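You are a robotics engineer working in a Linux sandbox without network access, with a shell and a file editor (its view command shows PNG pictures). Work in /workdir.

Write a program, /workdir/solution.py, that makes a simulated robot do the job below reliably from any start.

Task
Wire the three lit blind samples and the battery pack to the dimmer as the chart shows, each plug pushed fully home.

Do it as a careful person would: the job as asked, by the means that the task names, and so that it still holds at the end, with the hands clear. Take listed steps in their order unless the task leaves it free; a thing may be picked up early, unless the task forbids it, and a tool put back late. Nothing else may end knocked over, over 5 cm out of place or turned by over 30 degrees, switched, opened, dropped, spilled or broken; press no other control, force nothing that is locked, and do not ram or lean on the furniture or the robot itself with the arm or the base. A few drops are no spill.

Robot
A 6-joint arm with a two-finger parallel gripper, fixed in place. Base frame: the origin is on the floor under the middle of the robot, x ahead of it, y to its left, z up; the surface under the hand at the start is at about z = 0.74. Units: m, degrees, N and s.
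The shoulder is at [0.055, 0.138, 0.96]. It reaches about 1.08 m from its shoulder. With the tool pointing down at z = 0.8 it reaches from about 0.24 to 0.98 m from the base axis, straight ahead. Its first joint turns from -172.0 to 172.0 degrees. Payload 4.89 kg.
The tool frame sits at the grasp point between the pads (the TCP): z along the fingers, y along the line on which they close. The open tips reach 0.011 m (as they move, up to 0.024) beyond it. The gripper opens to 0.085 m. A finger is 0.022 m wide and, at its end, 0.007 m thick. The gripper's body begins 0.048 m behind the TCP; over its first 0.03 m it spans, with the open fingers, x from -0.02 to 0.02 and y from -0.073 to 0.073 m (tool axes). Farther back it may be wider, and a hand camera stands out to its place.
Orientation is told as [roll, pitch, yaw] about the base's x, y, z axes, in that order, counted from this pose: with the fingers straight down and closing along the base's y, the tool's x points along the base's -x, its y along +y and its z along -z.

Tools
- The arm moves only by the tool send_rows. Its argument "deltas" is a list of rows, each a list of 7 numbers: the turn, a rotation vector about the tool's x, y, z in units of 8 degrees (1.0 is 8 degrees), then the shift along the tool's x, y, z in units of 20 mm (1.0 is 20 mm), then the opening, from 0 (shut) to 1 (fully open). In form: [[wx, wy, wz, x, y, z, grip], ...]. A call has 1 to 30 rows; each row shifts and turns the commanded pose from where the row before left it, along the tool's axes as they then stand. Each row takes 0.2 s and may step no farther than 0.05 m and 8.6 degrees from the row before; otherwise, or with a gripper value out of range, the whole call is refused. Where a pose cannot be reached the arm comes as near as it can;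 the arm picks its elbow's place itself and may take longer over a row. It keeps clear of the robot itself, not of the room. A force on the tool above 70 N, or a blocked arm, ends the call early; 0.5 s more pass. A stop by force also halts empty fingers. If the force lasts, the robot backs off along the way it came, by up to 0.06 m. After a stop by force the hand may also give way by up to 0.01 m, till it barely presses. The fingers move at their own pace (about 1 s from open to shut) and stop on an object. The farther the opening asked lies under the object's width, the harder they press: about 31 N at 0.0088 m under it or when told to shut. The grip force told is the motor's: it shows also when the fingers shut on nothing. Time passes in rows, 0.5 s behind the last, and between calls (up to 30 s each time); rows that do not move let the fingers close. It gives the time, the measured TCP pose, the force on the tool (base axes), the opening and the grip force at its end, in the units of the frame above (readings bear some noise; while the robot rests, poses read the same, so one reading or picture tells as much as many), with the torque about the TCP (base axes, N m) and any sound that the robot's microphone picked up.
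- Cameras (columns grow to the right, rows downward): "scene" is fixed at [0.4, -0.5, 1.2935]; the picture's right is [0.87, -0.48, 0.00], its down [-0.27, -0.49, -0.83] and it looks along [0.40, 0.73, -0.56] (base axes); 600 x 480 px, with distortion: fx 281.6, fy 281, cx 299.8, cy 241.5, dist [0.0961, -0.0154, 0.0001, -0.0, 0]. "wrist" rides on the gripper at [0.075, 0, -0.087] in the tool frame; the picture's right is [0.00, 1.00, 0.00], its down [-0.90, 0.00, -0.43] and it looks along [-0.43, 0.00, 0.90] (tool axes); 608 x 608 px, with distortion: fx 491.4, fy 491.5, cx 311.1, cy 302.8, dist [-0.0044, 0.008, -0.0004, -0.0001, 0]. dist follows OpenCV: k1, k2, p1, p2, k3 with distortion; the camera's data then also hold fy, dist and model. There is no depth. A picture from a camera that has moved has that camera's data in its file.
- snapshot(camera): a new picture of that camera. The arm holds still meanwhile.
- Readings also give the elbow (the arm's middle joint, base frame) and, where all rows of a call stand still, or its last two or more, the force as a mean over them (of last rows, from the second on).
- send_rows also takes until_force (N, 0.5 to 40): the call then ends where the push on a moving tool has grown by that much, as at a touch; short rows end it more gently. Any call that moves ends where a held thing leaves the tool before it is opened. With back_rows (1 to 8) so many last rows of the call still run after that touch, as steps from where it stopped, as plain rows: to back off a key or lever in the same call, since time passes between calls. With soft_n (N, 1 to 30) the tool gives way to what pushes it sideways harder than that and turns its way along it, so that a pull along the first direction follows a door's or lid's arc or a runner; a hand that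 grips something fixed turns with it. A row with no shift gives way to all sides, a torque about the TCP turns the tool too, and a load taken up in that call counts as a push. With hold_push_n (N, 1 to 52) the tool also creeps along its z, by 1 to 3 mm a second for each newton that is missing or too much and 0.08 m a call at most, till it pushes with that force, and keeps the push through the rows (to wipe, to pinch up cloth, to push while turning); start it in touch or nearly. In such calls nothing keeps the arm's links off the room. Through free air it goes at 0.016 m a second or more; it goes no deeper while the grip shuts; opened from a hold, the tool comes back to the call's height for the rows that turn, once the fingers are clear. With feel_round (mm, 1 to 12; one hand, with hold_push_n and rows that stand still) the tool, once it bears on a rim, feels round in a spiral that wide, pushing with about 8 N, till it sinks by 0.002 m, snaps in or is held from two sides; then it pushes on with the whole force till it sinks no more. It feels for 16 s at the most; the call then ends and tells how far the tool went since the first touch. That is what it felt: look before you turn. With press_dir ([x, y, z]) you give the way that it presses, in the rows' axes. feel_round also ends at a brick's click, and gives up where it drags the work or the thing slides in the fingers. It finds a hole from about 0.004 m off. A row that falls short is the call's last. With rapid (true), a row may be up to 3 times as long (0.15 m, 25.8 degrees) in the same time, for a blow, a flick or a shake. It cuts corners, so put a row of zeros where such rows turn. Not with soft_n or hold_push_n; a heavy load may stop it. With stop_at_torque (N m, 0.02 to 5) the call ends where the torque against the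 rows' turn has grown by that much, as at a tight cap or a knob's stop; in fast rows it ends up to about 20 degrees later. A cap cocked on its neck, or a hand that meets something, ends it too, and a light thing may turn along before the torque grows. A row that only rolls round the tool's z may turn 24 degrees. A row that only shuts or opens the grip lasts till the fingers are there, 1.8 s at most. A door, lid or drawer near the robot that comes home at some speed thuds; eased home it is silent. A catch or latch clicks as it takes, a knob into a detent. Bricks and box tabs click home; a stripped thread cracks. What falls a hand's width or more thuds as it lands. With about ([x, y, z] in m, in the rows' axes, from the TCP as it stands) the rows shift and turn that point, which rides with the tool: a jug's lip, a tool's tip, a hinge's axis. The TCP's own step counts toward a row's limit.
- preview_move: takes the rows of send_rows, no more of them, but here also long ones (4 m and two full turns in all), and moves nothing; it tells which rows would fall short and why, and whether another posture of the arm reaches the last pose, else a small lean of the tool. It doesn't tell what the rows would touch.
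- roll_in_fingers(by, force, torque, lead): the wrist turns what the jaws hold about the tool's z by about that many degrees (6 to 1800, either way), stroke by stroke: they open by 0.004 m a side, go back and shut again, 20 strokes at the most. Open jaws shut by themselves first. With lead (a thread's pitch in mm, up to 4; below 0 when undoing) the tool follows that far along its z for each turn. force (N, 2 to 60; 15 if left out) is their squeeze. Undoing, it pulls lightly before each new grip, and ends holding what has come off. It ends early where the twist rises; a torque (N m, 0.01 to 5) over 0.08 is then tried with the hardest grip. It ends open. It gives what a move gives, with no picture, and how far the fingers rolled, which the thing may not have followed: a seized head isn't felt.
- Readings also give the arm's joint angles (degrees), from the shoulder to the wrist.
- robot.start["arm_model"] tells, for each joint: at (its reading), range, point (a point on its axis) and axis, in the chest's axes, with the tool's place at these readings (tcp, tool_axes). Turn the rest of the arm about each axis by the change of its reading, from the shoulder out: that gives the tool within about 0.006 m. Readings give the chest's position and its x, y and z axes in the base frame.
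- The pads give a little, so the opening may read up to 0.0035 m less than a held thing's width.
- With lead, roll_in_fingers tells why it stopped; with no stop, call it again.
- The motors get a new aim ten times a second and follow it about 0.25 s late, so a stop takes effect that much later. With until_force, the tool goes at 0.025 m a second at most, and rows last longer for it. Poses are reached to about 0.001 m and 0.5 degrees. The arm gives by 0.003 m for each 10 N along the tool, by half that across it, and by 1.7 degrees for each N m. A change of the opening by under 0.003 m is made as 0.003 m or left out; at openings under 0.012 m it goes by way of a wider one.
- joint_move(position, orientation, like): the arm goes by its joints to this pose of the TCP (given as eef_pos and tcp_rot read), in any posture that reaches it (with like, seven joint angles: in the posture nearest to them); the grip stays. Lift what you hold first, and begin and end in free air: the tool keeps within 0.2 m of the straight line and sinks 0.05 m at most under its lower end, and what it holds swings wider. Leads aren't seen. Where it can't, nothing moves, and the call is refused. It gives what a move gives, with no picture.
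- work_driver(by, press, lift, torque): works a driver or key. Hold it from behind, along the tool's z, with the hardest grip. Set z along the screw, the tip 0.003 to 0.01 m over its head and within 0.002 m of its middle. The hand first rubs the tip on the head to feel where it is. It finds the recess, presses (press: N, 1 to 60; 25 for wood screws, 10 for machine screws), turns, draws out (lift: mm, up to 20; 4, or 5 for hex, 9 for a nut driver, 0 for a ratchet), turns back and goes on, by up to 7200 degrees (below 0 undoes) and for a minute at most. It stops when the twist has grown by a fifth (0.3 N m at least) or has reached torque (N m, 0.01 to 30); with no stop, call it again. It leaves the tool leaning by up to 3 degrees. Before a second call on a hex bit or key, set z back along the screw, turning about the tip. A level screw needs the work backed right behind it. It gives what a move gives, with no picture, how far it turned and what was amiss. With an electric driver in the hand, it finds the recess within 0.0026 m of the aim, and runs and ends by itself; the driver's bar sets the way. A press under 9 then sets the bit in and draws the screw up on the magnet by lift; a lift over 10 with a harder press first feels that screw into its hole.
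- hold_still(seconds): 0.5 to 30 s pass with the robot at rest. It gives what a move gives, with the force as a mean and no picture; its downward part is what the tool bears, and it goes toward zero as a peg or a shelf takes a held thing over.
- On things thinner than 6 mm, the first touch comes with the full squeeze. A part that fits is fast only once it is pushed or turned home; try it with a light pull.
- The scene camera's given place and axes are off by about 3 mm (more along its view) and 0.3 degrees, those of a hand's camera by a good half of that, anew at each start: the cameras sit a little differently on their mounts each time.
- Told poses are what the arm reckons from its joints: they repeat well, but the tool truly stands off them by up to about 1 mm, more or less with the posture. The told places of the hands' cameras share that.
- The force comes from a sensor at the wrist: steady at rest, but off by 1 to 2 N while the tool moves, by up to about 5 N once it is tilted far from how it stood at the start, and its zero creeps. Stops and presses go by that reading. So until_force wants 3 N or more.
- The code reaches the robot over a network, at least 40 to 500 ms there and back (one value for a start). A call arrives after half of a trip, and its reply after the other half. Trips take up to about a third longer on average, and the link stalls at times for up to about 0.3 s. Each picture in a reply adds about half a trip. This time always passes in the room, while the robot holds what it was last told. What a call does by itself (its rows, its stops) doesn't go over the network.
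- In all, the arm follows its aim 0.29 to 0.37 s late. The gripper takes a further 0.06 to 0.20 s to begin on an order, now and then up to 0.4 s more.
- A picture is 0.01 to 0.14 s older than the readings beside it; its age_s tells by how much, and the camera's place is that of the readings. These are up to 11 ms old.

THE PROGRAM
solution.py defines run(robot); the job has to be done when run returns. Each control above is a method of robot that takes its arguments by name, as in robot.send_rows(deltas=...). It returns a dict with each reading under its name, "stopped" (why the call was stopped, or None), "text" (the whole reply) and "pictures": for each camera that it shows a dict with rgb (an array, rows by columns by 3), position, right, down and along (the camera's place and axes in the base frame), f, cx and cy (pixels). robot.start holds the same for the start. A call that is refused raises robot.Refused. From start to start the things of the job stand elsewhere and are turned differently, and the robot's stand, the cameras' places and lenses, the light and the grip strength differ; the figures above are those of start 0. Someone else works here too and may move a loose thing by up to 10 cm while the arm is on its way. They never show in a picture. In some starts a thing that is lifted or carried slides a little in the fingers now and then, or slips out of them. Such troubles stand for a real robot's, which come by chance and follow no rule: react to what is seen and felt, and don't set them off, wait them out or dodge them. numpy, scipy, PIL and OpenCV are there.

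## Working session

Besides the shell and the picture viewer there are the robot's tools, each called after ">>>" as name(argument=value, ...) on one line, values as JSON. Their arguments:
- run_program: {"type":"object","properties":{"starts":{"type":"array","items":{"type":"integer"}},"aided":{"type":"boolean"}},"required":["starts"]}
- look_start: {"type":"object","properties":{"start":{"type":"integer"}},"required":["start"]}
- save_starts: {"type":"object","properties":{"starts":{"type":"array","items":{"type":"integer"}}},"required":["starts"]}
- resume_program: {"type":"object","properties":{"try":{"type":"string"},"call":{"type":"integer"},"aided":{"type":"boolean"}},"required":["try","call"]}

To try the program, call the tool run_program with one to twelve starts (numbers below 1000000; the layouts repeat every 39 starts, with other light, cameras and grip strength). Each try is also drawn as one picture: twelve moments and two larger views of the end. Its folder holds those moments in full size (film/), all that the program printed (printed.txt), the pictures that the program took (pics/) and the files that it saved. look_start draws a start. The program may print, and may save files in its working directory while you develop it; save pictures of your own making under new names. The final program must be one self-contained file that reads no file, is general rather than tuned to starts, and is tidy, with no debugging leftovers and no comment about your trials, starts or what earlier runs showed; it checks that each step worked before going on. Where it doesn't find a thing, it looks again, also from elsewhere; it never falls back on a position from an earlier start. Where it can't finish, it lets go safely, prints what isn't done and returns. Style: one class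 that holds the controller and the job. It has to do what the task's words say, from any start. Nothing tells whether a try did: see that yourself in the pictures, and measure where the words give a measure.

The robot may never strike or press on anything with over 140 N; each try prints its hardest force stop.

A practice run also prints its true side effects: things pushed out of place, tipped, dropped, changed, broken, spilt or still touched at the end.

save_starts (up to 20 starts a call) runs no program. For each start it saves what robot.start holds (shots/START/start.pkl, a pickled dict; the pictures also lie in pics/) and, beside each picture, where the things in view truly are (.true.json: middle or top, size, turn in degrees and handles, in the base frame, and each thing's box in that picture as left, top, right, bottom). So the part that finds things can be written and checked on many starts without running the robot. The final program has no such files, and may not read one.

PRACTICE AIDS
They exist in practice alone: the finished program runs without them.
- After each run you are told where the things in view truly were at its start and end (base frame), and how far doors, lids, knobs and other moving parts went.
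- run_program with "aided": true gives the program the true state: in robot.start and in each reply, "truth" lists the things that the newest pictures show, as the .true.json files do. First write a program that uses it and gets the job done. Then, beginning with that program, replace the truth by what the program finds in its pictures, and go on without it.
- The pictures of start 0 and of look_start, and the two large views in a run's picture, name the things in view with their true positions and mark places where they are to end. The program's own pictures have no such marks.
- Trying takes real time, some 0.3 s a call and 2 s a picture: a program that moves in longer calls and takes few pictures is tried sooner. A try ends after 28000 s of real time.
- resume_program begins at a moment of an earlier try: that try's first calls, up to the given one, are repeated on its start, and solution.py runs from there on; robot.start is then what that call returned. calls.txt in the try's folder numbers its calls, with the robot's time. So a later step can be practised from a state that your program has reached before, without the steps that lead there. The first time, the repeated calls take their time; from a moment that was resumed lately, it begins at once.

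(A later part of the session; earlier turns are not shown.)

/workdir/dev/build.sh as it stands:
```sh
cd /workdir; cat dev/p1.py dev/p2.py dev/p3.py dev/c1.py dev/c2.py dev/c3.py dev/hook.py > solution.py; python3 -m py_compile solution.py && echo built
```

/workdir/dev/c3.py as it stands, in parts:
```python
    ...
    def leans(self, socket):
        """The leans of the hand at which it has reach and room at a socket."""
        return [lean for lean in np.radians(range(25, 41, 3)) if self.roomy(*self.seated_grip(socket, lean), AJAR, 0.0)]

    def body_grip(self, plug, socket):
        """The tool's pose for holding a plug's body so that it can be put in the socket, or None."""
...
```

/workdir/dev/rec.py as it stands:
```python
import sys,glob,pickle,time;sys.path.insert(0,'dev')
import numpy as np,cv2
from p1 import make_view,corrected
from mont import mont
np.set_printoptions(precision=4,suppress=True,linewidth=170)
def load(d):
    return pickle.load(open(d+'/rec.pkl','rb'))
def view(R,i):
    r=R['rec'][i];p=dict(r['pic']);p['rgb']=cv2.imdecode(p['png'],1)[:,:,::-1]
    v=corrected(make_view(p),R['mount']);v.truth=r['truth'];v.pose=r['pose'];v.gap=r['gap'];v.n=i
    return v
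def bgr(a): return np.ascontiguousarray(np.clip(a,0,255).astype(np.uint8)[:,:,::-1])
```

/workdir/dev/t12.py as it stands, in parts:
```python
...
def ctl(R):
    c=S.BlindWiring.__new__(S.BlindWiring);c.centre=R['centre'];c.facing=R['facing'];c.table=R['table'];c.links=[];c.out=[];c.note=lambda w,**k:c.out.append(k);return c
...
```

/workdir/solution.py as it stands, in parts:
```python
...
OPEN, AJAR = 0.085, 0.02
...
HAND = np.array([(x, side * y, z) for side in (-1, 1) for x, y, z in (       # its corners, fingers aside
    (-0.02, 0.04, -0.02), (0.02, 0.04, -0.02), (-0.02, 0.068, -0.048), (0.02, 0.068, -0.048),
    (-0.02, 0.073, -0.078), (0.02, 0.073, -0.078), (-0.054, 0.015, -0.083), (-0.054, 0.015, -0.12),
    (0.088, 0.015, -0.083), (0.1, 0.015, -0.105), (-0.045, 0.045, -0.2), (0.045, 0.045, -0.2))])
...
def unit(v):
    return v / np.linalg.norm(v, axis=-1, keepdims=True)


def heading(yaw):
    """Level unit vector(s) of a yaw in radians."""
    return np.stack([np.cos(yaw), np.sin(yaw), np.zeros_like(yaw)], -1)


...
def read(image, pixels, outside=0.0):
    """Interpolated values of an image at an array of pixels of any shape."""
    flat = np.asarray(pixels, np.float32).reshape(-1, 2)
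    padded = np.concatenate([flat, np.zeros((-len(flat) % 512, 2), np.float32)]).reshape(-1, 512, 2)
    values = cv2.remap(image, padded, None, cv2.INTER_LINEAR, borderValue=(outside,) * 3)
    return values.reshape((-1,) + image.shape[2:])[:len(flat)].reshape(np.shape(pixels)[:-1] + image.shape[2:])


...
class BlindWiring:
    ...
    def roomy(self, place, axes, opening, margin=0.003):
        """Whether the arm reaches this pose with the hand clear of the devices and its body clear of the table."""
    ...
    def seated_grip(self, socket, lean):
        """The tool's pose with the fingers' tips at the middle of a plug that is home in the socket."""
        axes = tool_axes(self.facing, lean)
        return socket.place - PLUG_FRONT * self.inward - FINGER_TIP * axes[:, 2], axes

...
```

```bash
cd /workdir; sed -n 380,760p solution.py
```

```text
    def rod(*rings):
        return np.array([(x, radius * np.cos(a), radius * np.sin(a)) for x, radius in rings for a in around])
    return (body.reshape(-1, 3), rod((-0.013, 0.0044), (SLEEVE_END, 0.003)),
            rod((PLUG_FRONT, 0.0023), (PIN_TIP, 0.0023)), rod((SLEEVE_END, 0.0025), (SLEEVE_END - 0.015, 0.0035)))


def plug_outline(view, place, axes):
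    """Points on the outline of a plug's body and sleeve, in its own axes, with outward normals in the picture."""
    parts = plug_parts()
    pixels = [project(view, place + part @ axes.T).astype(np.float32) for part in parts]
    hulls = [cv2.convexHull(px, returnPoints=False).ravel() for px in pixels]
    points, normals = [], []
    for own, count in ((0, 64), (1, 28)):
        ring = np.r_[hulls[own], hulls[own][0]]
        edges = np.diff(pixels[own][ring], axis=0)
        run = np.r_[0, np.cumsum(np.linalg.norm(edges, axis=1))]
        for spot in np.interp((np.arange(count) + 0.5) / count * run[-1], run, np.arange(len(ring))):
            k, share = int(spot), spot % 1
            pixel = (pixels[own][ring[k]] + share * edges[k]).tolist()
            if all(cv2.pointPolygonTest(pixels[i][hulls[i]], pixel, True) < -1.5 for i in range(4) if i != own):
                points.append((1 - share) * parts[own][ring[k]] + share * parts[own][ring[k + 1]])
                normals.append(unit(np.array([edges[k, 1], -edges[k, 0]])))
    return np.reshape(points, (-1, 3)), np.reshape(normals, (-1, 2))


def fit_plug(views, colour, place, axes, spread):
    """Lays a plug's outline on the edges in the views. spread tells how far the guess may be off: shifts and
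    turns in the plug's own axes. Returns its place and axes, and the share of the outline that was found."""
    shades = [cv2.GaussianBlur(np.log(np.maximum(colour_shades(view)[colour], 0) + 60), (0, 0), 0.8) for view in views]
    spread = np.r_[spread, 0.5]                 # the last unknown is how far blur moves edges outwards

    def posed(x):
        return place + axes @ (x * spread)[:3], axes @ Rotation.from_rotvec((x * spread)[3:6]).as_matrix()

    def misses(x):
        at, turned = posed(x)
        seen = [weights * (((project(view, at + points @ turned.T) - edges) * normals).sum(1) + x[6] * spread[6])
                for view, points, normals, edges, weights in found]
        return np.concatenate(seen + [x])

    x = np.zeros(7)
    for reach in (12, 9, 6, 4, 3, 3):
        at, turned = posed(x)
        offsets, found = np.arange(-reach, reach + 0.1, 0.25), []
        for view, shade in zip(views, shades):
            points, normals = plug_outline(view, at, turned)
            if len(points):
                pixels = project(view, at + points @ turned.T)
                fall = -np.gradient(read(shade, pixels[:, None] + offsets[:, None] * normals[:, None]), 0.25, axis=1)
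                fall = ndimage.gaussian_filter1d(fall, 2, axis=1)
                best = (fall * (1 - 0.4 * (offsets / reach) ** 2)).argmax(1)
                crest = np.maximum(fall - 0.7 * fall[np.arange(len(best)), best, None], 0) + 1e-9
                crest *= np.abs(offsets - offsets[best, None]) < 2
                edges = pixels + normals * (crest @ offsets / crest.sum(1))[:, None]
                found.append((view, points, normals, edges, np.clip(fall.max(1) / 0.05 - 0.3, 0, 1)))
        x = least_squares(misses, x, loss="cauchy", f_scale=reach / 4, max_nfev=12).x
    weights = np.concatenate([np.zeros(0)] + [entry[4] for entry in found])
    return (*posed(x), np.sum((np.abs(misses(x)[:-7]) < 1.2 * weights) & (weights > 0.5)) / max(len(weights), 1))


def crowding(view, place, axes):
    """How much of other leads a view shows round a plug, as pixels and their weights in square millimetres.
    What touches the outline of its body may lie across it, and counts many times."""
    def covered(points, border):
        hull = cv2.convexHull(np.round(project(view, place + points @ axes.T)).astype(np.int32))
        area = cv2.fillConvexPoly(np.zeros(view.leads.shape, np.uint8), hull, 1)
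        return cv2.polylines(area, [hull], True, 1, max(int(2 * border * scale), 1))

    scale, parts = view.lens[0, 0] / np.linalg.norm(place - view.origin) / 1000, plug_parts()
    under_fingers, front = grid((-0.019, 0.021), (-0.019, 0.019), (-0.0025,)), parts[0][parts[0][:, 0] > 0]
    weights = covered(under_fingers, 0) + 20 * covered(front, 4)
    rows, cols = np.nonzero((view.leads > 0.6) & (weights > 0) & (sum(covered(part, 1.8) for part in parts) == 0))
    return np.c_[cols, rows], weights[rows, cols] / scale ** 2


# ---------------------------------------------------------------- the controller and the job

def new_link(colour, places):
    """One line of the chart: its lead's colour, its two sockets, and how often a try failed or found no plug."""
    return Record(colour=colour, sockets=[Record(place=place, filled=False) for place in places], failures=0, unseen=0)


def filled(link):
    return [socket for socket in link.sockets if socket.filled]


def empty(link):
    return [socket for socket in link.sockets if not socket.filled]


class BlindWiring:
    """Finds the sockets, reads the chart and plugs the leads in, one plug at a time."""

    def __init__(self, robot):
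        self.robot = robot
        self.state = robot.start
        self.aim = self.pose()                  # the commanded pose, which the rows count from
        self.opening = OPEN
        self.heard = ""
        view = make_view(robot.start["pictures"]["wrist"])
        self.camera_at = (view.origin - self.aim[0]) @ self.aim[1]
        self.camera_along = view.axes[:, 2] @ self.aim[1]
        self.mount = np.zeros(6)
        joints = np.array(robot.start["arm_model"]["point"]) + robot.start["chest position"]
        self.shoulder = np.r_[joints[0, :2], joints[1, 2]]
        self.table = TABLE
        self.facing = 0.0                       # the yaw in which plugs go into the sockets
        self.centre = None                      # the middle of the dimmer's sockets
        self.links = []
        self.map = None                         # the latest map of the table
        self.missed = np.zeros(3)               # where a plug was last reached for in vain

    @property
    def inward(self):
        return heading(self.facing)

    @property
    def right(self):
        return np.cross(self.inward, UP)

    # ---- moving

    def pose(self):
        turn = Rotation.from_euler("xyz", self.state["tcp_rot"], degrees=True).as_matrix()
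        return np.array(self.state["eef_pos"], float), turn @ tool_axes(0.0, 0.0)

    def force(self):
        return np.array(self.state["wrist_force"], float)

    def reachable(self, place, axes):
        """Whether the arm gets to this pose with its elbow still bent."""
        wrist = place - WRIST_BACK * axes[:, 2] - self.shoulder
        radius = np.hypot(*wrist[:2])
        if radius < 0.28:
            return False
        side = heading(np.arctan2(wrist[1], wrist[0]) - np.arcsin(WRIST_ASIDE / radius) + np.pi / 2)
        forearm_end = wrist - WRIST_ASIDE * side - WRIST_LINK * unit(np.cross(axes[:, 2], side))
        return np.linalg.norm(forearm_end) < ARM_LENGTH

    def depth(self, points):
        """How far points lie in front of the devices' faces."""
        return (self.centre - points) @ self.inward

    def aside(self, points):
        return (points - self.centre) @ self.right

    def roomy(self, place, axes, opening, margin=0.003):
        """Whether the arm reaches this pose with the hand clear of the devices and its body clear of the table."""
        if self.centre is not None:
            half = opening / 2 + FINGER_THICK
            tips = place + grid((-FINGER_HALF, FINGER_HALF), (-half, half), (FINGER_TIP,)) @ axes.T
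            body = place + HAND @ axes.T
            low = np.r_[tips, body][np.r_[tips, body][:, 2] < self.table + 0.3]
            if (self.depth(low) < margin).any() or body[:, 2].min() < self.table + 0.022:
                return False
        return self.reachable(place, axes)

    def send(self, rows, **options):
        self.state = self.robot.send_rows(deltas=np.array(rows, float).tolist(), **options)
        self.heard += " ".join(line for line in self.state["text"].splitlines() if line.startswith("heard"))
        return not self.state["stopped"]

    def move(self, place, axes=None, step=0.045, settle=1, free=True, **options):
        """Goes in a straight line. True unless the move was stopped or, in free air, fell short."""
        start, start_axes = self.aim
        axes = start_axes if axes is None else axes
        shift, turn = place - start, Rotation.from_matrix(start_axes.T @ axes).as_rotvec()
        count = int(np.ceil(max(np.linalg.norm(shift) / step, np.degrees(np.linalg.norm(turn)) / 8, 1e-6)))
        grip = self.opening / OPEN
        rows = [[*np.degrees(turn) / count / 8,
                 *shift @ start_axes @ Rotation.from_rotvec(turn * k / count).as_matrix() / count / 0.02, grip]
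                for k in range(count)] + [[0] * 6 + [grip]] * settle
        whole = all(self.send(rows[k:k + 30], **options) for k in range(0, len(rows), 30))
        reached, reached_axes = self.pose()
        if not whole or (free and np.linalg.norm(reached - place) > 0.004):
            self.aim = (reached, reached_axes)
            return False
        if free:
            slip = Rotation.from_matrix(axes.T @ reached_axes).as_rotvec()
            place, axes = place + 0.3 * (reached - place), axes @ Rotation.from_rotvec(0.3 * slip).as_matrix()
        self.aim = (place, axes)
        return True

    def set_fingers(self, opening):
        self.opening = opening
        self.send([[0] * 6 + [opening / OPEN]])

    # ---- looking

    def look(self):
        return corrected(make_view(self.robot.snapshot(camera="wrist")["pictures"]["wrist"]), self.mount)

    def look_at(self, target, distance, lean, yaw=0.0):
        """A picture with target in its middle; the hand leans farther where it lacks reach or room."""
        for more in range(0, 50, 5):
            axes = tool_axes(self.facing + np.radians(yaw), np.radians(lean + more))
            place = target - axes @ (self.camera_at + distance * self.camera_along)
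            if self.roomy(place, axes, self.opening, 0.01):
                self.move(place, axes)
                break
        return self.look()

    # ---- the devices and the chart

    def locate_dimmer(self):
        """Finds the dimmer's sockets, and from several sights of them how the camera sits on the hand."""
        self.move(np.r_[self.aim[0][:2], max(self.aim[0][2], TABLE + 0.36)])
        for ahead, aside in ((0.42, 0.15), (0.42, 0.0), (0.42, 0.3), (0.55, 0.15), (0.45, -0.15), (0.42, 0.45),
                             (0.55, -0.05), (0.55, 0.3), (0.42, -0.3)):
            self.move(np.array([ahead, aside, TABLE + 0.38]), tool_axes(0.0, np.radians(15)))
            holes = find_dimmer(self.look(), self.inward)
            if holes is None:
                continue
            view = self.look_at(holes.mean(0), 0.36, 25)
            pixels = [find_hole(view, hole, self.inward, 0.022) for hole in holes]
            if any(pixel is None for pixel in pixels):
                continue
            holes, sightings = cast(view, pixels, holes[0], UP), []
            for distance, lean, yaw in ((0.3, 25, 0), (0.22, 10, 0), (0.23, 15, 35), (0.2, 45, 30), (0.3, 50, 0),
                                        (0.2, 45, -30), (0.23, 15, -35), (0.17, 20, 0)):
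                view = self.look_at(holes.mean(0), distance, lean, yaw)
                pixels = [find_hole(view, hole, self.inward, 0.008) for hole in holes]
                sightings += [(view, i, pixel) for i, pixel in enumerate(pixels) if pixel is not None]
            if np.bincount([i for _, i, _ in sightings], minlength=4).min() < 4:
                continue
            mount, holes, miss = fit_mount(sightings, holes)
            if miss < 1.0:
                self.mount, self.centre = mount, holes.mean(0)
                self.table = self.centre[2] - SOCKET_HEIGHT
                self.facing = np.arctan2(holes[3, 0] - holes[0, 0], holes[0, 1] - holes[3, 1])
                return list(holes), self.look()
        raise RuntimeError("the dimmer wasn't found")

    def measure_socket(self, guess):
        """A socket's place from close sights of it, and the last of those views; None if there is none."""
        sightings = []
        for aside, distance, lean in ((-0.04, 0.17, 20), (0.04, 0.17, 20), (0.0, 0.2, 35), (0.03, 0.22, 12)):
            view = self.look_at(guess + aside * self.right, distance, lean)
            pixel = find_hole(view, guess, self.inward, 0.01)
            if pixel is not None:
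                sightings.append((view, pixel))
                if len(sightings) > 1:
                    place, miss = triangulate(sightings, guess)
                    if miss < 2.0 and np.linalg.norm(place - guess) < 0.02:
                        return place, view
        return None

    def locate_devices(self):
        """The single sockets of the four other devices in the dimmer's row, each with a view of it."""
        found = []
        for aside, distance, lean in ((-0.3, 0.36, 25), (0.3, 0.36, 25), (0.38, 0.27, 35), (0.2, 0.27, 35),
                                      (-0.2, 0.27, 35), (-0.38, 0.27, 35), (-0.52, 0.36, 25), (0.52, 0.36, 25)):
            view = self.look_at(self.centre + aside * self.right, distance, lean)
            strip = face_grid(self.centre, self.inward, (aside - 0.19, aside + 0.19), (-0.007, 0.007), 0.001)
            for guess in strip[peaks(hole_scores(view, strip, self.inward), 21, 0.001)][:4]:
                known = [self.centre] + [place for place, _ in found]
                if (np.linalg.norm(known - guess, axis=1) > [0.1] + [0.04] * len(found)).all():
                    found += filter(None, [self.measure_socket(guess)])
                if len(found) == 4:
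                    return found
        raise RuntimeError("only %d of the four other devices were found" % len(found))

    def read_links(self):
        """The connections that the chart asks for, each with its lead's colour and its sockets, left first."""
        holes, view = self.locate_dimmer()
        numbers = [label_print(view, hole, self.inward, (-0.015, 0.015), (0.008, 0.028)) for hole in holes]
        devices = self.locate_devices()
        names = [label_print(view, place, self.inward, (-0.044, 0.044), (-0.031, -0.014)) for place, view in devices]
        for aside, distance, lean in ((0, 0.4, 45), (0.06, 0.33, 45), (-0.06, 0.33, 45), (0, 0.3, 35), (0.1, 0.4, 35),
                                      (-0.1, 0.4, 35), (0, 0.36, 55)):
            view = self.look_at(self.centre + 0.1 * self.inward + 0.11 * UP + aside * self.right, distance, lean)
            lines = read_chart(view, self.centre, self.inward, numbers, names)
            if lines:
                break
        else:
            raise RuntimeError("the chart couldn't be read")
        pairs = [("white", device, hole) for device, hole in lines.items()]
        pairs.append(("red", (set(range(4)) - set(lines)).pop(), (set(range(4)) - set(lines.values())).pop()))
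        return [new_link(colour, sorted((devices[device][0], holes[hole]), key=self.aside))
                for colour, device, hole in pairs]

    # ---- the leads on the table; its map has one pixel to the millimetre, written as complex numbers

    def spot(self, aside, depth, height=0.0):
        flat = self.centre + np.multiply.outer(aside, self.right) - np.multiply.outer(depth, self.inward)
        return flat * [1, 1, 0] + (self.table + height) * UP

    def on_table(self, point, height):
        return self.spot(point.real / 1000 - 0.6, point.imag / 1000, height)

    def on_map(self, place):
        return 1000 * (self.aside(place) + 0.6 + 1j * self.depth(place))

    def map_table(self, targets):
        """Pictures the table round targets and joins the pictures to a map, the first one above the others."""
        self.opening = OPEN
        rows, cols = np.mgrid[:540, :1200]
        points = self.on_table(cols + 1j * rows, MAP_HEIGHT)
        nearest, source, views = np.full(rows.shape, np.inf), np.zeros(rows.shape, int), []
        layers = {name: np.zeros(rows.shape, np.float32) for name in ("white", "red", "foreign")}
        for target in sorted(targets, key=self.aside, reverse=bool(self.aside(self.aim[0]) > 0)):
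            view = self.look_at(target, 0.435, -10)
            pixels, masks = project(view, points), lead_masks(view, 40)
            away = np.abs(self.aside(points) - self.aside(target)) * (0.4 if target is targets[0] else 1)
            taken = in_sight(view, pixels) & (away < nearest)
            nearest[taken], source[taken] = away[taken], len(views)
            for name, image in {**masks, "foreign": foreign_areas(view, 40)}.items():
                layers[name][taken] = read(image, pixels[taken])
            view.leads = np.maximum(*masks.values())
            views.append(view)
        usable = (1 - cv2.dilate(layers["foreign"], np.ones((7, 7), np.uint8))) * (rows > 7) * np.isfinite(nearest)
        self.map = Record(views=views, source=source, usable=usable,
                          white=layers["white"] * usable, red=layers["red"] * usable)

    def at_height(self, place, height):
        """Where the ray through a place, in the picture that the map shows there, is at a height over the table."""
        point = self.on_map(place)
        view = self.map.views[self.map.source[int(point.imag), int(point.real)]]
        return cast(view, project(view, place), (self.table + height) * UP, UP)

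    def seated_end(self, socket):
        """Where on the map the cord leaves the plug in a socket."""
        point = self.on_map(self.at_height(socket.place + (SLEEVE_END - PLUG_FRONT) * self.inward, MAP_HEIGHT))
        return Record(point=point, angle=np.pi / 2, loose=2.0, doubt=0.0, socket=socket, place=socket.place)

    def loose_ends(self, colour):
        """What on the map may be a loose plug of this colour."""
        seated = np.array([self.seated_end(socket).point for link in self.links for socket in filled(link)], complex)
        ends = []
        for score, point, angle in find_plugs(getattr(self.map, colour), 10):
            sleeve, apart = point + 1000 * SLEEVE_END * np.exp(1j * angle), point - seated
            if not ((np.abs(apart.real) < 10) & (apart.imag < 18) | (np.abs(sleeve - seated) < 12)).any():
                ends.append(Record(point=sleeve, angle=angle + np.pi, loose=1.0, doubt=30 * max(1.3 - score, 0),
                                   place=self.at_height(self.on_table(point, MAP_HEIGHT), PLUG_WIDTH / 2),
                                   axes=level_axes(self.facing - np.pi / 2 - angle), colour=colour, socket=None))
        return ends

    def trace_leads(self, colour, links):
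        """The cords' ends on the map, paired: the loose plugs, and the seated ones of these links. Each end
        gets its mate, the cord's path to it and how sure that is."""
        ends = [self.seated_end(socket) for link in links for socket in filled(link)] + self.loose_ends(colour)
        mask = np.maximum(getattr(self.map, colour), 0.6 * np.maximum(self.map.white, self.map.red))
        strength = np.clip(cv2.GaussianBlur(mask, (0, 0), 1.0) / 0.85, 0, 1)
        count = sum(link.colour == colour for link in self.links if empty(link))
        count += sum(not empty(link) for link in links)
        paired = []
        for one, other, path, margin in find_leads(strength, ends, count):
            for end, mate, way in ((one, other, path), (other, one, path[::-1])):
                end.mate, end.cord, end.margin = mate, self.on_table(way, 0.002), margin
                paired.append(end)
        return paired

    def survey(self, link, socket, turn):
        """Maps the table, from other places at each turn, and traces the leads of a link's colour. The cord that
        hangs from the socket, if one is given, is kept within one picture."""
        plans = ((0.28, 0.18, 0.0), (0.22, 0.22, 0.11), (0.2, 0.29, -0.1), (0.25, 0.16, -0.06))
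        spacing, depth, middle = plans[turn % len(plans)]
        first = self.aside(socket.place) if socket else middle
        asides = [first + k * spacing for k in sorted(range(-4, 5), key=abs)]
        self.map_table([self.spot(np.clip(aside, -0.4, 0.4), depth) for aside in asides
                        if aside == first or (abs(aside) < 0.33 + spacing / 2 and abs(aside - first) < 0.6)])
        return self.trace_leads(link.colour, [other for other in self.links
                                              if other is link or (other.colour == link.colour and empty(other))])

    def loose_mate(self, link, socket, turn):
        """The loose plug at the other end of the cord that hangs from a socket, or None."""
        return next((end.mate for end in self.survey(link, socket, turn)
                     if end.socket is socket and not end.mate.socket and end.margin > 4 - turn), None)

    def crossed(self, link):
        """Whether a link's two plugs turn out to belong to different leads."""
        self.map_table([self.spot(np.mean([self.aside(socket.place) for socket in link.sockets]), 0.06)])
        if any(end.socket and end.mate.socket for end in self.trace_leads(link.colour, [link])):
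            return False
        return all(self.loose_mate(link, socket, 0) for socket in link.sockets)

    def first_step(self, ends, colour):
        """The (plug, link, socket) with which to begin a new lead: one that is surely traced, leaves its cord in
        an easy bend and covers no other plug. None if no whole loose lead was seen."""
        links = [link for link in self.links if link.colour == colour and not filled(link)]
```

```bash
cd /workdir; sed -n 760,1100p solution.py; cat dev/t20.py
```

```text
        links = [link for link in self.links if link.colour == colour and not filled(link)]
        plugs = [end for end in ends if not end.socket]
        leads = [(end, end.mate) for end in plugs
                 if not end.mate.socket and self.aside(end.place) < self.aside(end.mate.place)]

        def steps(matches):
            return [(plug, link, socket) for lead, link in matches for plug, socket in zip(lead, link.sockets)]

        def travel(matches):
            return sum(np.sum((plug.place - socket.place) ** 2) for plug, _, socket in steps(matches))

        def cost(plug, link, socket):
            left, right = (self.on_map(end.place) for end in link.sockets)
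            around = np.linspace(0, np.pi, 40)
            arc = (left + right) / 2 + (right - left) / 2 * np.cos(around) + 1j * (20 + 160 * np.sin(around))
            covered = sum(np.abs(arc - self.on_map(other.place)).min() < 35 for other in plugs
                          if other is not plug and other is not plug.mate)
            covered += abs(self.on_map(plug.mate.place) - self.on_map(socket.place) - 60j) < 45
            width = (self.aside(socket.place) - self.aside(plug.mate.place)) * (1 if socket is link.sockets[1] else -1)
            return abs(width - 0.19) + 0.1 * covered + 0.03 * link.failures + 0.1 * max(5 - plug.margin, 0)

        matches = min((list(zip(leads, order)) for order in itertools.permutations(links)), key=travel)
        return min(steps(matches), key=lambda step: cost(*step), default=None)

    # ---- holding and carrying

    def grip(self, place, axes, widths):
        """Lowers the fingers to this pose, or to the table, and shuts them. True if they hold something as thick
        as widths allow; otherwise they let go again."""
        self.opening, down = AJAR, axes[:, 2]
        near_table = (place + FINGER_TIP * down)[2] - FINGER_HALF * abs(axes[2, 0]) < self.table + 0.002
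        deepest = place + 0.003 * near_table * down
        self.move(place - 0.06 * down, axes)
        if self.move(place - 0.005 * down, step=0.005, settle=0, free=False, until_force=5):
            self.move(deepest, step=0.002, free=False, until_force=4)
        short = (place - self.pose()[0]) @ down
        if short < 0.002:
            self.move(place - (short + 0.001) * near_table * down, axes, free=False)
            self.set_fingers(0.0)
            if widths[0] < self.state["finger_gap"] < widths[1]:
                return True
        self.let_go()
        return False

    def let_go(self):
        self.set_fingers(AJAR)
        place, axes = self.aim
        self.move(place - 0.06 * axes[:, 2] - 0.01 * self.inward)

    def holding(self):
        return self.opening == 0 and self.state["finger_gap"] > CORD_GAP[0]

    def carry(self, place, axes=None):
        """Moves what is held, gently enough to feel a cord that catches. True if it got there."""
        return self.move(place, axes, step=0.02, until_force=4.5) and self.holding()

    def lift(self, back):
        """Draws what is held out from under other cords and away from the devices, and raises it."""
        place, axes = self.aim
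        drawn = place + 0.025 * (back - max(back @ self.inward, 0) * self.inward) + 0.008 * UP
        clear = drawn - max(0.07 - self.depth(drawn + FINGER_TIP * axes[:, 2]), 0) * self.inward
        return self.carry(drawn) and self.carry(np.r_[clear[:2], self.table + FINGER_TIP + CARRY_HEIGHT])

    def lay_down(self, spot=None, axes=None):
        """Lowers what is held to the table and lets go: with the fingers' tips at spot, or else where it is."""
        if spot is not None and self.holding():
            self.carry(spot - FINGER_TIP * axes[:, 2] + CARRY_HEIGHT * UP, axes)
        if self.holding():
            place, axes = self.aim
            height = self.table + 0.002 + FINGER_HALF * abs(axes[2, 0]) - FINGER_TIP * axes[2, 2]
            self.move(np.r_[place[:2], height], step=0.005, free=False, until_force=4)
        self.let_go()

    # ---- loose plugs

    def inspect(self, plug):
        """Measures a loose plug from two close sights, and returns them. None if it isn't where it was seen."""
        yaw = np.clip(np.degrees(wrap(yaw_of(plug.axes[:, 0]) - self.facing)), -40, 40)
        views = [self.look_at(plug.place - 0.01 * plug.axes[:, 0], 0.21, 8, yaw + turn) for turn in (-30, 30)]
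        spread = [0.004, 0.004, 0.003, 0.15, 0.12, 0.15]
        place, axes, share = fit_plug(views, plug.colour, plug.place, plug.axes, spread)
        if share < 0.55 or np.linalg.norm(place - plug.place) > 0.015:
            return None
        plug.place, plug.axes = place, axes
        for view in views:
            view.leads = np.maximum(*lead_masks(view, 90).values())
        return views

    def crowded(self, plug, views, failures):
        """Whether another lead is in the way of fingers that reach for a plug's body; failures make it bolder."""
        areas = []
        for view in views:
            pixels, weights = crowding(view, plug.place, plug.axes)
            if len(pixels):
                weights = weights[self.depth(cast(view, pixels, self.table * UP, UP)) > 0.003]
            areas.append(weights.sum())
        overhung = self.depth(plug.place) < 0.06 and any(abs(self.aside(socket.place) - self.aside(plug.place)) < 0.033
                                                         for link in self.links for socket in filled(link))
        return overhung or min(areas) > 35 + 15 * failures or max(areas) > 150 + 50 * max(failures - 4, 0)

    def seated_grip(self, socket, lean):
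        """The tool's pose with the fingers' tips at the middle of a plug that is home in the socket."""
        axes = tool_axes(self.facing, lean)
        return socket.place - PLUG_FRONT * self.inward - FINGER_TIP * axes[:, 2], axes

    def leans(self, socket):
        """The leans of the hand at which it has reach and room at a socket."""
        return [lean for lean in np.radians(range(25, 41, 3)) if self.roomy(*self.seated_grip(socket, lean), AJAR, 0.0)]

    def body_grip(self, plug, socket):
        """The tool's pose for holding a plug's body so that it can be put in the socket, or None."""
        yaw, pitch = yaw_of(plug.axes[:, 0]), np.arcsin(plug.axes[2, 0])
        if abs(wrap(yaw - yaw_of(plug.place))) < np.radians(115) and abs(pitch) < np.radians(25):
            for lean in self.leans(socket):
                axes, lowest = tool_axes(yaw, lean + pitch), self.table + 0.001 + FINGER_HALF * np.sin(lean + pitch)
                place = np.r_[plug.place[:2], max(plug.place[2] - 0.001, lowest)] - FINGER_TIP * axes[:, 2]
                if self.roomy(place, axes, AJAR):
                    return place, axes
        return None

    def free_spot(self, plug, behind):
        """Where to lay the point of a lead that is behind metres from its plug's middle so that the plug comes to
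        lie clear, and the yaw that it is to have there. A short end is carried along, a long one trails."""
        clutter = ((np.maximum(self.map.white, self.map.red) > 0.4) | (self.map.usable < 0.5)).astype(np.uint8)
        own = as_pixels(self.on_map(np.r_[[plug.place + PIN_TIP * plug.axes[:, 0]], plug.cord[:40]])).astype(np.int32)
        cv2.polylines(clutter, [own[:2]], False, 0, 20)
        cv2.polylines(clutter, [own], False, 0, 8)
        room = ndimage.distance_transform_edt(clutter == 0).astype(np.float32) / 1000
        spots = self.spot(*grid(np.arange(-0.4, 0.401, 0.005), np.arange(0.08, 0.38, 0.005)).T)
        trails = behind > 0.1
        ahead = unit((plug.place - spots) * [1, 1, 0] if trails else np.broadcast_to(self.inward, spots.shape))
        places = spots + behind * ahead
        needed = places[:, None] + np.array([0.015, 0, -0.015, -0.03])[:, None] * ahead[:, None]
        apart, drawn = (np.linalg.norm(spots - point, axis=1) for point in (plug.cord[-1], plug.place))
        cost = 0.1 * np.abs(np.linalg.norm(places - plug.place, axis=1) - 0.05)
        cost -= np.minimum(read(room, as_pixels(self.on_map(needed))).min(1), 0.04)
        for weight, excess in ((0.2, self.depth(plug.place) - self.depth(places)),
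                               (1.0, np.abs(self.depth(places) - 0.17) - 0.09),
                               (0.5 * trails, behind + 0.06 - drawn),
                               (1.0 if plug.mate.socket else 0.1, apart - 0.78 * (CORD_LENGTH - behind)),
                               (0.3, 0.12 - apart)):
            cost += weight * np.maximum(excess, 0)
        return spots[cost.argmin()], yaw_of(ahead[cost.argmin()])

    def company(self, cord):
        """For each point of a cord, the area in square millimetres of other cords and plugs near it."""
        forward = unit(np.gradient(ndimage.gaussian_filter1d(cord, 2, axis=0), axis=0))
        along, across = grid(np.arange(-22, 23, 2), np.arange(-22, 23)).T / 1000
        points = cord[:, None] + along[:, None] * forward[:, None] + across[:, None] * np.cross(forward, UP)[:, None]
        areas = np.zeros(len(cord))
        for view in self.map.views:
            pixels = project(view, points)
            areas = np.maximum(areas, 2 * read(view.leads, pixels).sum(1) * in_sight(view, pixels).all(1))
        areas[areas == 0] = 600                 # what no picture shows counts as crowded
        return np.maximum(areas - ndimage.maximum_filter1d(areas, 5).min(), 0)

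    def draw_clear(self, plug):
        """Takes a plug that can't be gripped by its cord, where that lies alone, and lays it in a clear place."""
        grips, company = [], self.company(plug.cord)
        for k in range(7, min(60, len(plug.cord) - 3)):
            forward = yaw_of(plug.cord[k - 3] - plug.cord[k + 3])
            flip = np.pi * (abs(wrap(forward - yaw_of(plug.cord[k]))) > np.radians(110))
            for lean in np.radians((0, 5, 10)):
                axes, lowest = tool_axes(forward + flip, lean), self.table + 0.001 + FINGER_HALF * np.sin(lean)
                place = np.r_[plug.cord[k, :2], lowest] - FINGER_TIP * axes[:, 2]
                if self.roomy(place, axes, AJAR) and self.roomy(place - 0.06 * axes[:, 2], axes, AJAR):
                    grips.append((3 * max(company[k] - 30, 0) + 2 * k + 200 * lean, k, forward, flip, lean, place))
                    break
        if grips:
            _, k, forward, flip, lean, place = min(grips, key=lambda grip: grip[0])
            spot, yaw = self.free_spot(plug, k * TRACE_STEP / 1000 - SLEEVE_END)
            turn = np.clip(wrap(yaw - forward), *np.radians((-100, 100) if flip else (-180, 180)))
            if self.grip(place, tool_axes(forward + flip, lean), CORD_GAP):
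                self.lay_down(spot if self.lift(-heading(forward)) else None, tool_axes(forward + flip + turn, lean))

    # ---- plugging in

    def seat_pose(self, socket, held):
        """The tool's pose with a plug home in the socket; held is the plug's place and axes in the tool's."""
        axes = level_axes(self.facing) @ held[1].T
        return socket.place - PLUG_FRONT * self.inward - axes @ held[0], axes

    def check_hold(self, colour, held):
        """Looks how the plug sits between the fingers. Returns that, or None if it has slid too far to be pushed in."""
        place, axes = self.pose()
        at, turned = place + axes @ held[0], axes @ held[1]
        view = self.look()
        seen_at, seen_axes, share = fit_plug([view], colour, at, turned, [0.003, 0.001, 0.003, 0.02, 0.15, 0.02])
        ahead, _, higher = (seen_at - at) @ turned
        pitch = np.arcsin(seen_axes[:, 0] @ turned[:, 2])
        if share < 0.4 or not -0.002 < ahead < 0.006 or abs(pitch) > np.radians(12):
            return None
        if abs(higher + PIN_TIP * pitch) < 0.0015 and abs(pitch) < np.radians(5):
            return held
        return held[0] + higher * held[1][:, 2], held[1] @ Rotation.from_euler("y", -pitch).as_matrix()

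    def push(self, seat, axes):
        """Pushes a held plug towards its seat in short steps, giving way sideways, till it bears firmly.
        True if it was heard to snap in."""
        rest, line, push, self.heard = self.force(), seat, 0.0, ""
        goal = (self.pose()[0] - seat) @ self.inward + 0.004
        for _ in range(14):
            goal += np.clip(GIVE * (PUSH + 3 - push), 0.001, 0.005)
            self.move(line + goal * self.inward, axes, step=0.002, settle=0, free=False)
            force = self.force() - rest
            push, short = -force @ self.inward, (seat - self.pose()[0]) @ self.inward
            line = line + GIVE / 2 * (force + push * self.inward)
            stiff = 0.001 < short < 0.007 and "snap" not in self.heard
            if push > PUSH + 12 * stiff or short < -0.006:
                break
        self.move(line - (short - 0.0005) * self.inward, axes, settle=0, free=False)
        return "snap" in self.heard

    def pick_up(self, plug, link, socket):
        """Grips a loose plug's body and returns its place and axes in the tool's. A plug that can't be gripped
        where it lies is drawn clear for the next try."""
        again, self.missed = np.linalg.norm(plug.place - self.missed) < 0.012, plug.place
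        views = None if again else self.inspect(plug)
        grip = views and not self.crowded(plug, views, link.failures) and self.body_grip(plug, socket)
        if grip and self.grip(*grip, PLUG_GAP):
            self.missed, (place, axes) = np.zeros(3), self.pose()
            along = unit(plug.axes[:, 0] @ axes * [1, 0, 1])
            return (plug.place - place) @ axes * [1, 0, 1], np.c_[along, [0, 1, 0], np.cross(along, [0, 1, 0])]
        if not grip and (again or views):
            self.missed = np.zeros(3)
            self.draw_clear(plug)
        return None

    def plug_in(self, plug, link, socket):
        """Takes a loose plug to a socket and pushes it home, or lays it down for another try."""
        held = self.pick_up(plug, link, socket)
        if not held:
            return
        seat, level = self.seat_pose(socket, held)
        hover = seat - 0.11 * self.inward
        if not (self.lift(-plug.axes[:, 0]) and self.carry(hover + 0.025 * UP, level) and self.carry(hover)):
            self.lay_down()
            return
        held, stuck = self.check_hold(plug.colour, held), False
        if held and self.roomy(*self.seat_pose(socket, held), 0.0, -0.005):
            seat, axes = self.seat_pose(socket, held)
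            socket.filled = self.carry(seat - 0.015 * self.inward, axes) and self.push(seat, axes)
            if socket.filled:
                self.let_go()
                return
            self.move(seat - 0.03 * self.inward, step=0.005, free=False)
            self.move(seat - 0.07 * self.inward)
            stuck = self.state["finger_gap"] < PLUG_GAP[0]
        self.lay_down(self.free_spot(plug, 0.0)[0], level)
        if stuck:
            socket.filled = True
            self.make_sure(link, socket)

    # ---- seated plugs

    def standing_out(self, link, socket):
        """How far the plug in a socket stands out from home, by two close sights; None if they don't show it."""
        home = socket.place - PLUG_FRONT * self.inward
        self.opening = OPEN
        views = [self.look_at(home, 0.24, 8, yaw) for yaw in (-35, 35)]
        spread = [0.004, 0.001, 0.001, 0.1, 0.03, 0.04]
        place, _, share = fit_plug(views, link.colour, home, level_axes(self.facing), spread)
        return (home - place) @ self.inward if share > 0.7 else None

    def grip_seated(self, socket, out):
        """Grips the plug in a socket. Returns the tool's pose for having it home, or False if there is none."""
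        seat, axes = self.seated_grip(socket, (self.leans(socket) or [np.radians(40)])[0])
        return self.grip(seat - out * self.inward, axes, PLUG_GAP) and (seat, axes)

    def make_sure(self, link, socket):
        """Looks whether a socket has a plug and whether that is fully home, and presses it again if in doubt."""
        for allowed in (0.0008, 0.002, 0.002):
            out = self.standing_out(link, socket)
            if out is None and not socket.filled:
                return
            if out is not None and socket.filled and -0.0015 < out < allowed:
                return
            grip = self.grip_seated(socket, 0.004 if out is None else max(out, 0.0))
            socket.filled = bool(grip) or (socket.filled and out is not None)
            if grip:
                self.push(*grip)
                self.let_go()

    def unplug(self, socket):
        grip = self.grip_seated(socket, 0.0)
        if grip:
            self.move(grip[0] - 0.03 * self.inward, step=0.003, free=False)
            socket.filled = not self.holding()
            self.carry(grip[0] - 0.11 * self.inward)
            self.lay_down()

    # ---- the job

    def review(self, link):
        """When a link's plug can't be found, checks what has been taken for done."""
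        for socket in link.sockets:
            self.make_sure(link, socket)
        for other in self.links:
            if other.colour == link.colour and not empty(other) and self.crossed(other):
                self.unplug(other.sockets[0])

    def advance(self, link):
        """Tries to seat one more plug, of this link or of another that is easier to begin."""
        if filled(link):
            plug, socket = self.loose_mate(link, filled(link)[0], link.failures), empty(link)[0]
        else:
            ends = self.survey(link, None, link.failures)
            plug, link, socket = self.first_step(ends, link.colour) or (None, link, None)
        if plug:
            self.plug_in(plug, link, socket)
            if not empty(link) and self.crossed(link):
                self.unplug(socket)
        else:
            link.unseen += 1
            if link.unseen % 3 == 0:
                self.review(link)
        link.failures += not (plug and socket.filled)

    def wire(self):
        """The samples first and the battery last, and each lead finished before the next is begun."""
        self.links = self.read_links()
        for _ in range(3):
            while todo := [link for link in self.links if empty(link) and link.failures < TRIES]:
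                self.advance(min(todo, key=lambda link: (not filled(link), link.colour == "red")))
            seated = [(link, socket) for link in self.links for socket in filled(link)]
            for link, socket in sorted(seated, key=lambda pair: self.aside(pair[1].place)):
                self.make_sure(link, socket)
            if all(socket.filled for _, socket in seated):
                break

    def run(self):
        try:
            self.wire()
        except Exception as error:              # whatever went wrong, what is held has to be put down
            print("Not finished:", error)
        if self.opening == 0:
            self.lay_down()
        if self.centre is not None:
            self.move(self.spot(0.0, 0.2, 0.52), tool_axes(self.facing, 0.0))
        for link in self.links:
            for socket in empty(link):
from t12 import *
import re
seen=set()
for d in glob.glob('runs/01[0-3]*'):
    R=load(d);seen.add((round(R['centre'][0]*20)/20,round(R['centre'][1]*20)/20))
print(sorted(seen))
sh=[]
for f in glob.glob('shots/*/start.pkl'):
    st=pickle.load(open(f,'rb'));j=np.array(st['arm_model']['point'])+st['chest position'];sh.append(np.r_[j[0,:2],j[1,2],st['eef_pos']])
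print(np.min(sh,0),np.max(sh,0))
c=ctl(R);c.facing=0.;c.table=.74;c.shoulder=np.mean(sh,0)[:3]
for x in (.65,.7,.75,.9,.95,1.0):
    row=[]
    for y in (-.05,.05,.15,.25,.3,.35):
        c.centre=np.array([x,y,.775])
        row.append('/'.join(str(int(round(np.degrees((c.leans(S.Record(place=c.centre+[0,a,0])) or [0])[0])))) for a in (.37,0,-.37))+('' if c.reachable(c.spot(0,.2,.52),S.tool_axes(0,0)) else '*'))
    print(x,row)
```

```bash
cd /workdir; tail -n 12 solution.py; sh dev/build.sh; cat > dev/t21.py <<'E'
from t12 import *
R=load(sorted(glob.glob('runs/013*'))[0])
c=ctl(R);c.facing=0.;c.table=.74;c.shoulder=np.array([.06,0,.96])
def ext(place,axes):
    wrist = place - S.WRIST_BACK * axes[:, 2] - c.shoulder
    radius = np.hypot(*wrist[:2])
    side = S.heading(np.arctan2(wrist[1], wrist[0]) - np.arcsin(S.WRIST_ASIDE / radius) + np.pi / 2)
    fe = wrist - S.WRIST_ASIDE * side - S.WRIST_LINK * S.unit(np.cross(axes[:, 2], side))
    return np.linalg.norm(fe)
for cen in ((.9,.2),(.9,.25),(.85,.25),(.95,.15),(.95,.2)):
    c.centre=np.array([*cen,.775]); s=S.Record(place=c.centre+[0,.37,0])
    print(cen,' '.join('%d:%.3f/%.3f'%(l,ext(*c.seated_grip(s,np.radians(l))),((c.seated_grip(s,np.radians(l))[0]+S.HAND@c.seated_grip(s,np.radians(l))[1].T)[:,2].min()-.74)) for l in range(25,66,5)))
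import json,collections
cnt=collections.Counter()
for f in glob.glob('shots/*/pics/*.true.json'):
    if 'scene' not in f: continue
    t=json.load(open(f))
    t=t if isinstance(t,list) else t.get('things',t)
    for th in (t if isinstance(t,list) else t.values()):
        if 'dimmer' in str(th.get('name','')) : cnt[str(th.get('name')),tuple(np.round(th.get('middle',th.get('top',[0,0,0]))[:2],2))]+=1
print(sorted(cnt.items()))
E
python3 dev/t21.py
```

```text
        if self.opening == 0:
            self.lay_down()
        if self.centre is not None:
            self.move(self.spot(0.0, 0.2, 0.52), tool_axes(self.facing, 0.0))
        for link in self.links:
            for socket in empty(link):
                print("Not done: no %s plug is in the socket at" % link.colour, np.round(socket.place, 3))



def run(robot):
    BlindWiring(robot).run()
built
(0.9, 0.2) 25:0.811/0.067 30:0.797/0.063 35:0.786/0.060 40:0.777/0.056 45:0.771/0.049 50:0.767/0.037 55:0.766/0.025 60:0.768/0.012 65:0.773/-0.001
(0.9, 0.25) 25:0.843/0.067 30:0.830/0.063 35:0.819/0.060 40:0.810/0.056 45:0.804/0.049 50:0.800/0.037 55:0.799/0.025 60:0.801/0.012 65:0.807/-0.001
(0.85, 0.25) 25:0.805/0.067 30:0.793/0.063 35:0.782/0.060 40:0.774/0.056 45:0.768/0.049 50:0.764/0.037 55:0.764/0.025 60:0.766/0.012 65:0.772/-0.001
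(0.95, 0.15) 25:0.822/0.067 30:0.808/0.063 35:0.796/0.060 40:0.786/0.056 45:0.779/0.049 50:0.775/0.037 55:0.773/0.025 60:0.774/0.012 65:0.779/-0.001
(0.95, 0.2) 25:0.851/0.067 30:0.837/0.063 35:0.826/0.060 40:0.816/0.056 45:0.809/0.049 50:0.805/0.037 55:0.804/0.025 60:0.805/0.012 65:0.810/-0.001
[]
```

```bash
cd /workdir; cat > dev/t22.py <<'E'
from t12 import *
import collections
seen=collections.defaultdict(list)
for d in sorted(glob.glob('runs/01[0-3]*')):
    R=load(d);seen[(round(R['centre'][0]*20)/20,round(R['centre'][1]*20)/20)].append(d.split('/')[-1])
for k in sorted(seen): print(k,seen[k])
E
python3 dev/t22.py; grep -n "def leans" -A4 dev/c*.py; grep -n "leans(" dev/*.py | grep -v "^dev/t"; tail -c 200 dev/c3.py | cat -A | tail -n 4
```

```text
(0.75, 0.05) ['011_start273144']
(0.75, 0.1) ['012_start28', '013_start303']
(0.75, 0.15) ['012_start32', '012_start36', '013_start40']
(0.75, 0.2) ['011_start798', '013_start390']
(0.75, 0.25) ['010_start10']
(0.8, 0.1) ['010_start14', '010_start4', '011_start289', '012_start34', '013_start80']
(0.8, 0.2) ['011_start10046']
(0.8, 0.25) ['011_start39025', '013_start258']
(0.85, 0.05) ['010_start12', '010_start8', '012_start35']
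(0.85, 0.1) ['011_start3922', '011_start78065', '012_start29']
(0.85, 0.15) ['011_start446', '012_start31']
(0.85, 0.2) ['010_start5', '011_start1307', '011_start356', '012_start33', '013_start77']
(0.9, 0.05) ['013_start214']
(0.9, 0.1) ['010_start9', '011_start1971', '013_start349']
(0.9, 0.15) ['010_start6', '011_start130', '013_start167']
(0.9, 0.2) ['013_start124']
dev/c3.py:85:    def leans(self, socket):
dev/c3.py-86-        """The leans of the hand at which it has reach and room at a socket."""
dev/c3.py-87-        return [lean for lean in np.radians(range(25, 41, 3)) if self.roomy(*self.seated_grip(socket, lean), AJAR, 0.0)]
dev/c3.py-88-
dev/c3.py-89-    def body_grip(self, plug, socket):
dev/c3.py:85:    def leans(self, socket):
dev/c3.py:93:            for lean in self.leans(socket):
dev/c3.py:251:        seat, axes = self.seated_grip(socket, (self.leans(socket) or [np.radians(40)])[0])
        for link in self.links:$
            for socket in empty(link):$
                print("Not done: no %s plug is in the socket at" % link.colour, np.round(socket.place, 3))$
$
```

```bash
cd /workdir; python3 - <<'E'
p='dev/c3.py';s=open(p).read()
old=s[s.index('    def leans(self, socket):'):s.index('    def body_grip(')]
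new='''    def leans(self, socket):
        """The leans of the hand at which it has reach and room at a socket, or else the one that reaches farthest."""
        return [lean for lean in np.radians(range(25, 41, 3))
                if self.roomy(*self.seated_grip(socket, lean), AJAR, 0.0)] or [np.radians(47)]

'''
s=s.replace(old,new).replace("(self.leans(socket) or [np.radians(40)])[0]","self.leans(socket)[0]")
s=s.rstrip('\n')+'\n'
open(p,'w').write(s)
E
cat dev/build.sh; sh dev/build.sh; printf '\nARM_LENGTH = 0.775\n' >> solution.py; tail -n 5 solution.py
```

```text
cd /workdir; cat dev/p1.py dev/p2.py dev/p3.py dev/c1.py dev/c2.py dev/c3.py dev/hook.py > solution.py; python3 -m py_compile solution.py && echo built
built
    except Exception: traceback.print_exc(file=sys.stdout)
    finally:
        d.dump();print('filled',[[int(k.filled) for k in l.sockets] for l in d.links],'fail',[l.failures for l in d.links],'pics',len(d.rec),'clock',d.state['clock'],'real',int(_t.time()-d.t0))

ARM_LENGTH = 0.775
```

>>> run_program(starts=[7,46], aided=true)

```text
start 7: the program ran to its end; ended at 923 s after 547 calls; force stops 0; side effects: none; picture: runs/014_start7/film.png
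truly, at the start (base frame, m): red lead middle [0.623, 0.437, 0.743]; red plug middle [0.763, 0.477, 0.746], turned -105.0 degrees; red plug middle [0.724, 0.332, 0.746], turned -105.0 degrees; white lead middle [0.701, 0.338, 0.744]; white plug middle [0.833, 0.397, 0.746], turned -97.0 degrees; white plug middle [0.816, 0.248, 0.746], turned -97.0 degrees; white lead middle [0.689, 0.133, 0.743]; white plug middle [0.829, 0.173, 0.746], turned -105.0 degrees; white plug middle [0.789, 0.028, 0.746], turned -105.0 degrees; white lead middle [0.717, -0.106, 0.743]; white plug middle [0.844, -0.036, 0.746], turned -92.0 degrees; white plug middle [0.839, -0.186, 0.746], turned -92.0 degrees; teal catalogue middle [0.824, -0.355, 0.749], turned -87.0 degrees
truly, at the end (base frame, m): red lead middle [0.782, 0.42, 0.756]; red plug middle [0.885, 0.57, 0.775], turned -90.0 degrees; red plug middle [0.885, 0.27, 0.775], turned -90.0 degrees; white lead middle [0.771, 0.297, 0.755]; white plug middle [0.885, 0.42, 0.775], turned -90.0 degrees; white plug middle [0.885, 0.176, 0.775], turned -91.0 degrees; white lead middle [0.771, 0.096, 0.754]; white plug middle [0.885, 0.222, 0.775], turned -90.0 degrees; white plug middle [0.885, -0.02, 0.775], turned -90.0 degrees; white lead middle [0.781, -0.02, 0.757]; white plug middle [0.885, 0.13, 0.775], turned -89.0 degrees; white plug middle [0.885, -0.17, 0.775], turned -90.0 degrees
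filled [[1, 1], [1, 1], [1, 1], [1, 1]] fail [0, 0, 0, 9] pics 145 clock 923.0 real 1150

start 46: the program ran to its end; ended at 1158 s after 625 calls; force stops 0; side effects: none; picture: runs/014_start46/film.png
truly, at the start (base frame, m): red lead middle [0.624, 0.437, 0.743]; red plug middle [0.763, 0.477, 0.746], turned -105.0 degrees; red plug middle [0.724, 0.332, 0.746], turned -105.0 degrees; white lead middle [0.701, 0.337, 0.744]; white plug middle [0.833, 0.397, 0.746], turned -97.0 degrees; white plug middle [0.816, 0.248, 0.746], turned -97.0 degrees; white lead middle [0.689, 0.133, 0.743]; white plug middle [0.829, 0.172, 0.746], turned -105.0 degrees; white plug middle [0.789, 0.028, 0.746], turned -105.0 degrees; white lead middle [0.717, -0.106, 0.743]; white plug middle [0.844, -0.036, 0.746], turned -92.0 degrees; white plug middle [0.839, -0.186, 0.746], turned -92.0 degrees
truly, at the end (base frame, m): red lead middle [0.684, 0.228, 0.751]; red plug middle [0.642, 0.294, 0.746], turned -83.0 degrees; red plug middle [0.885, 0.27, 0.775], turned -90.0 degrees; white lead middle [0.77, 0.299, 0.756]; white plug middle [0.885, 0.42, 0.775], turned -90.0 degrees; white plug middle [0.885, 0.176, 0.775], turned -90.0 degrees; white lead middle [0.77, 0.1, 0.755]; white plug middle [0.885, 0.222, 0.775], turned -90.0 degrees; white plug middle [0.885, -0.02, 0.775], turned -91.0 degrees; white lead middle [0.781, -0.024, 0.785]; white plug middle [0.885, 0.13, 0.775], turned -90.0 degrees; white plug middle [0.885, -0.17, 0.775], turned -90.0 degrees
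Not done: no red plug is in the socket at [0.9   0.57  0.775]
filled [[1, 1], [1, 1], [1, 1], [0, 1]] fail [0, 0, 0, 15] pics 169 clock 1157.6 real 1519
```

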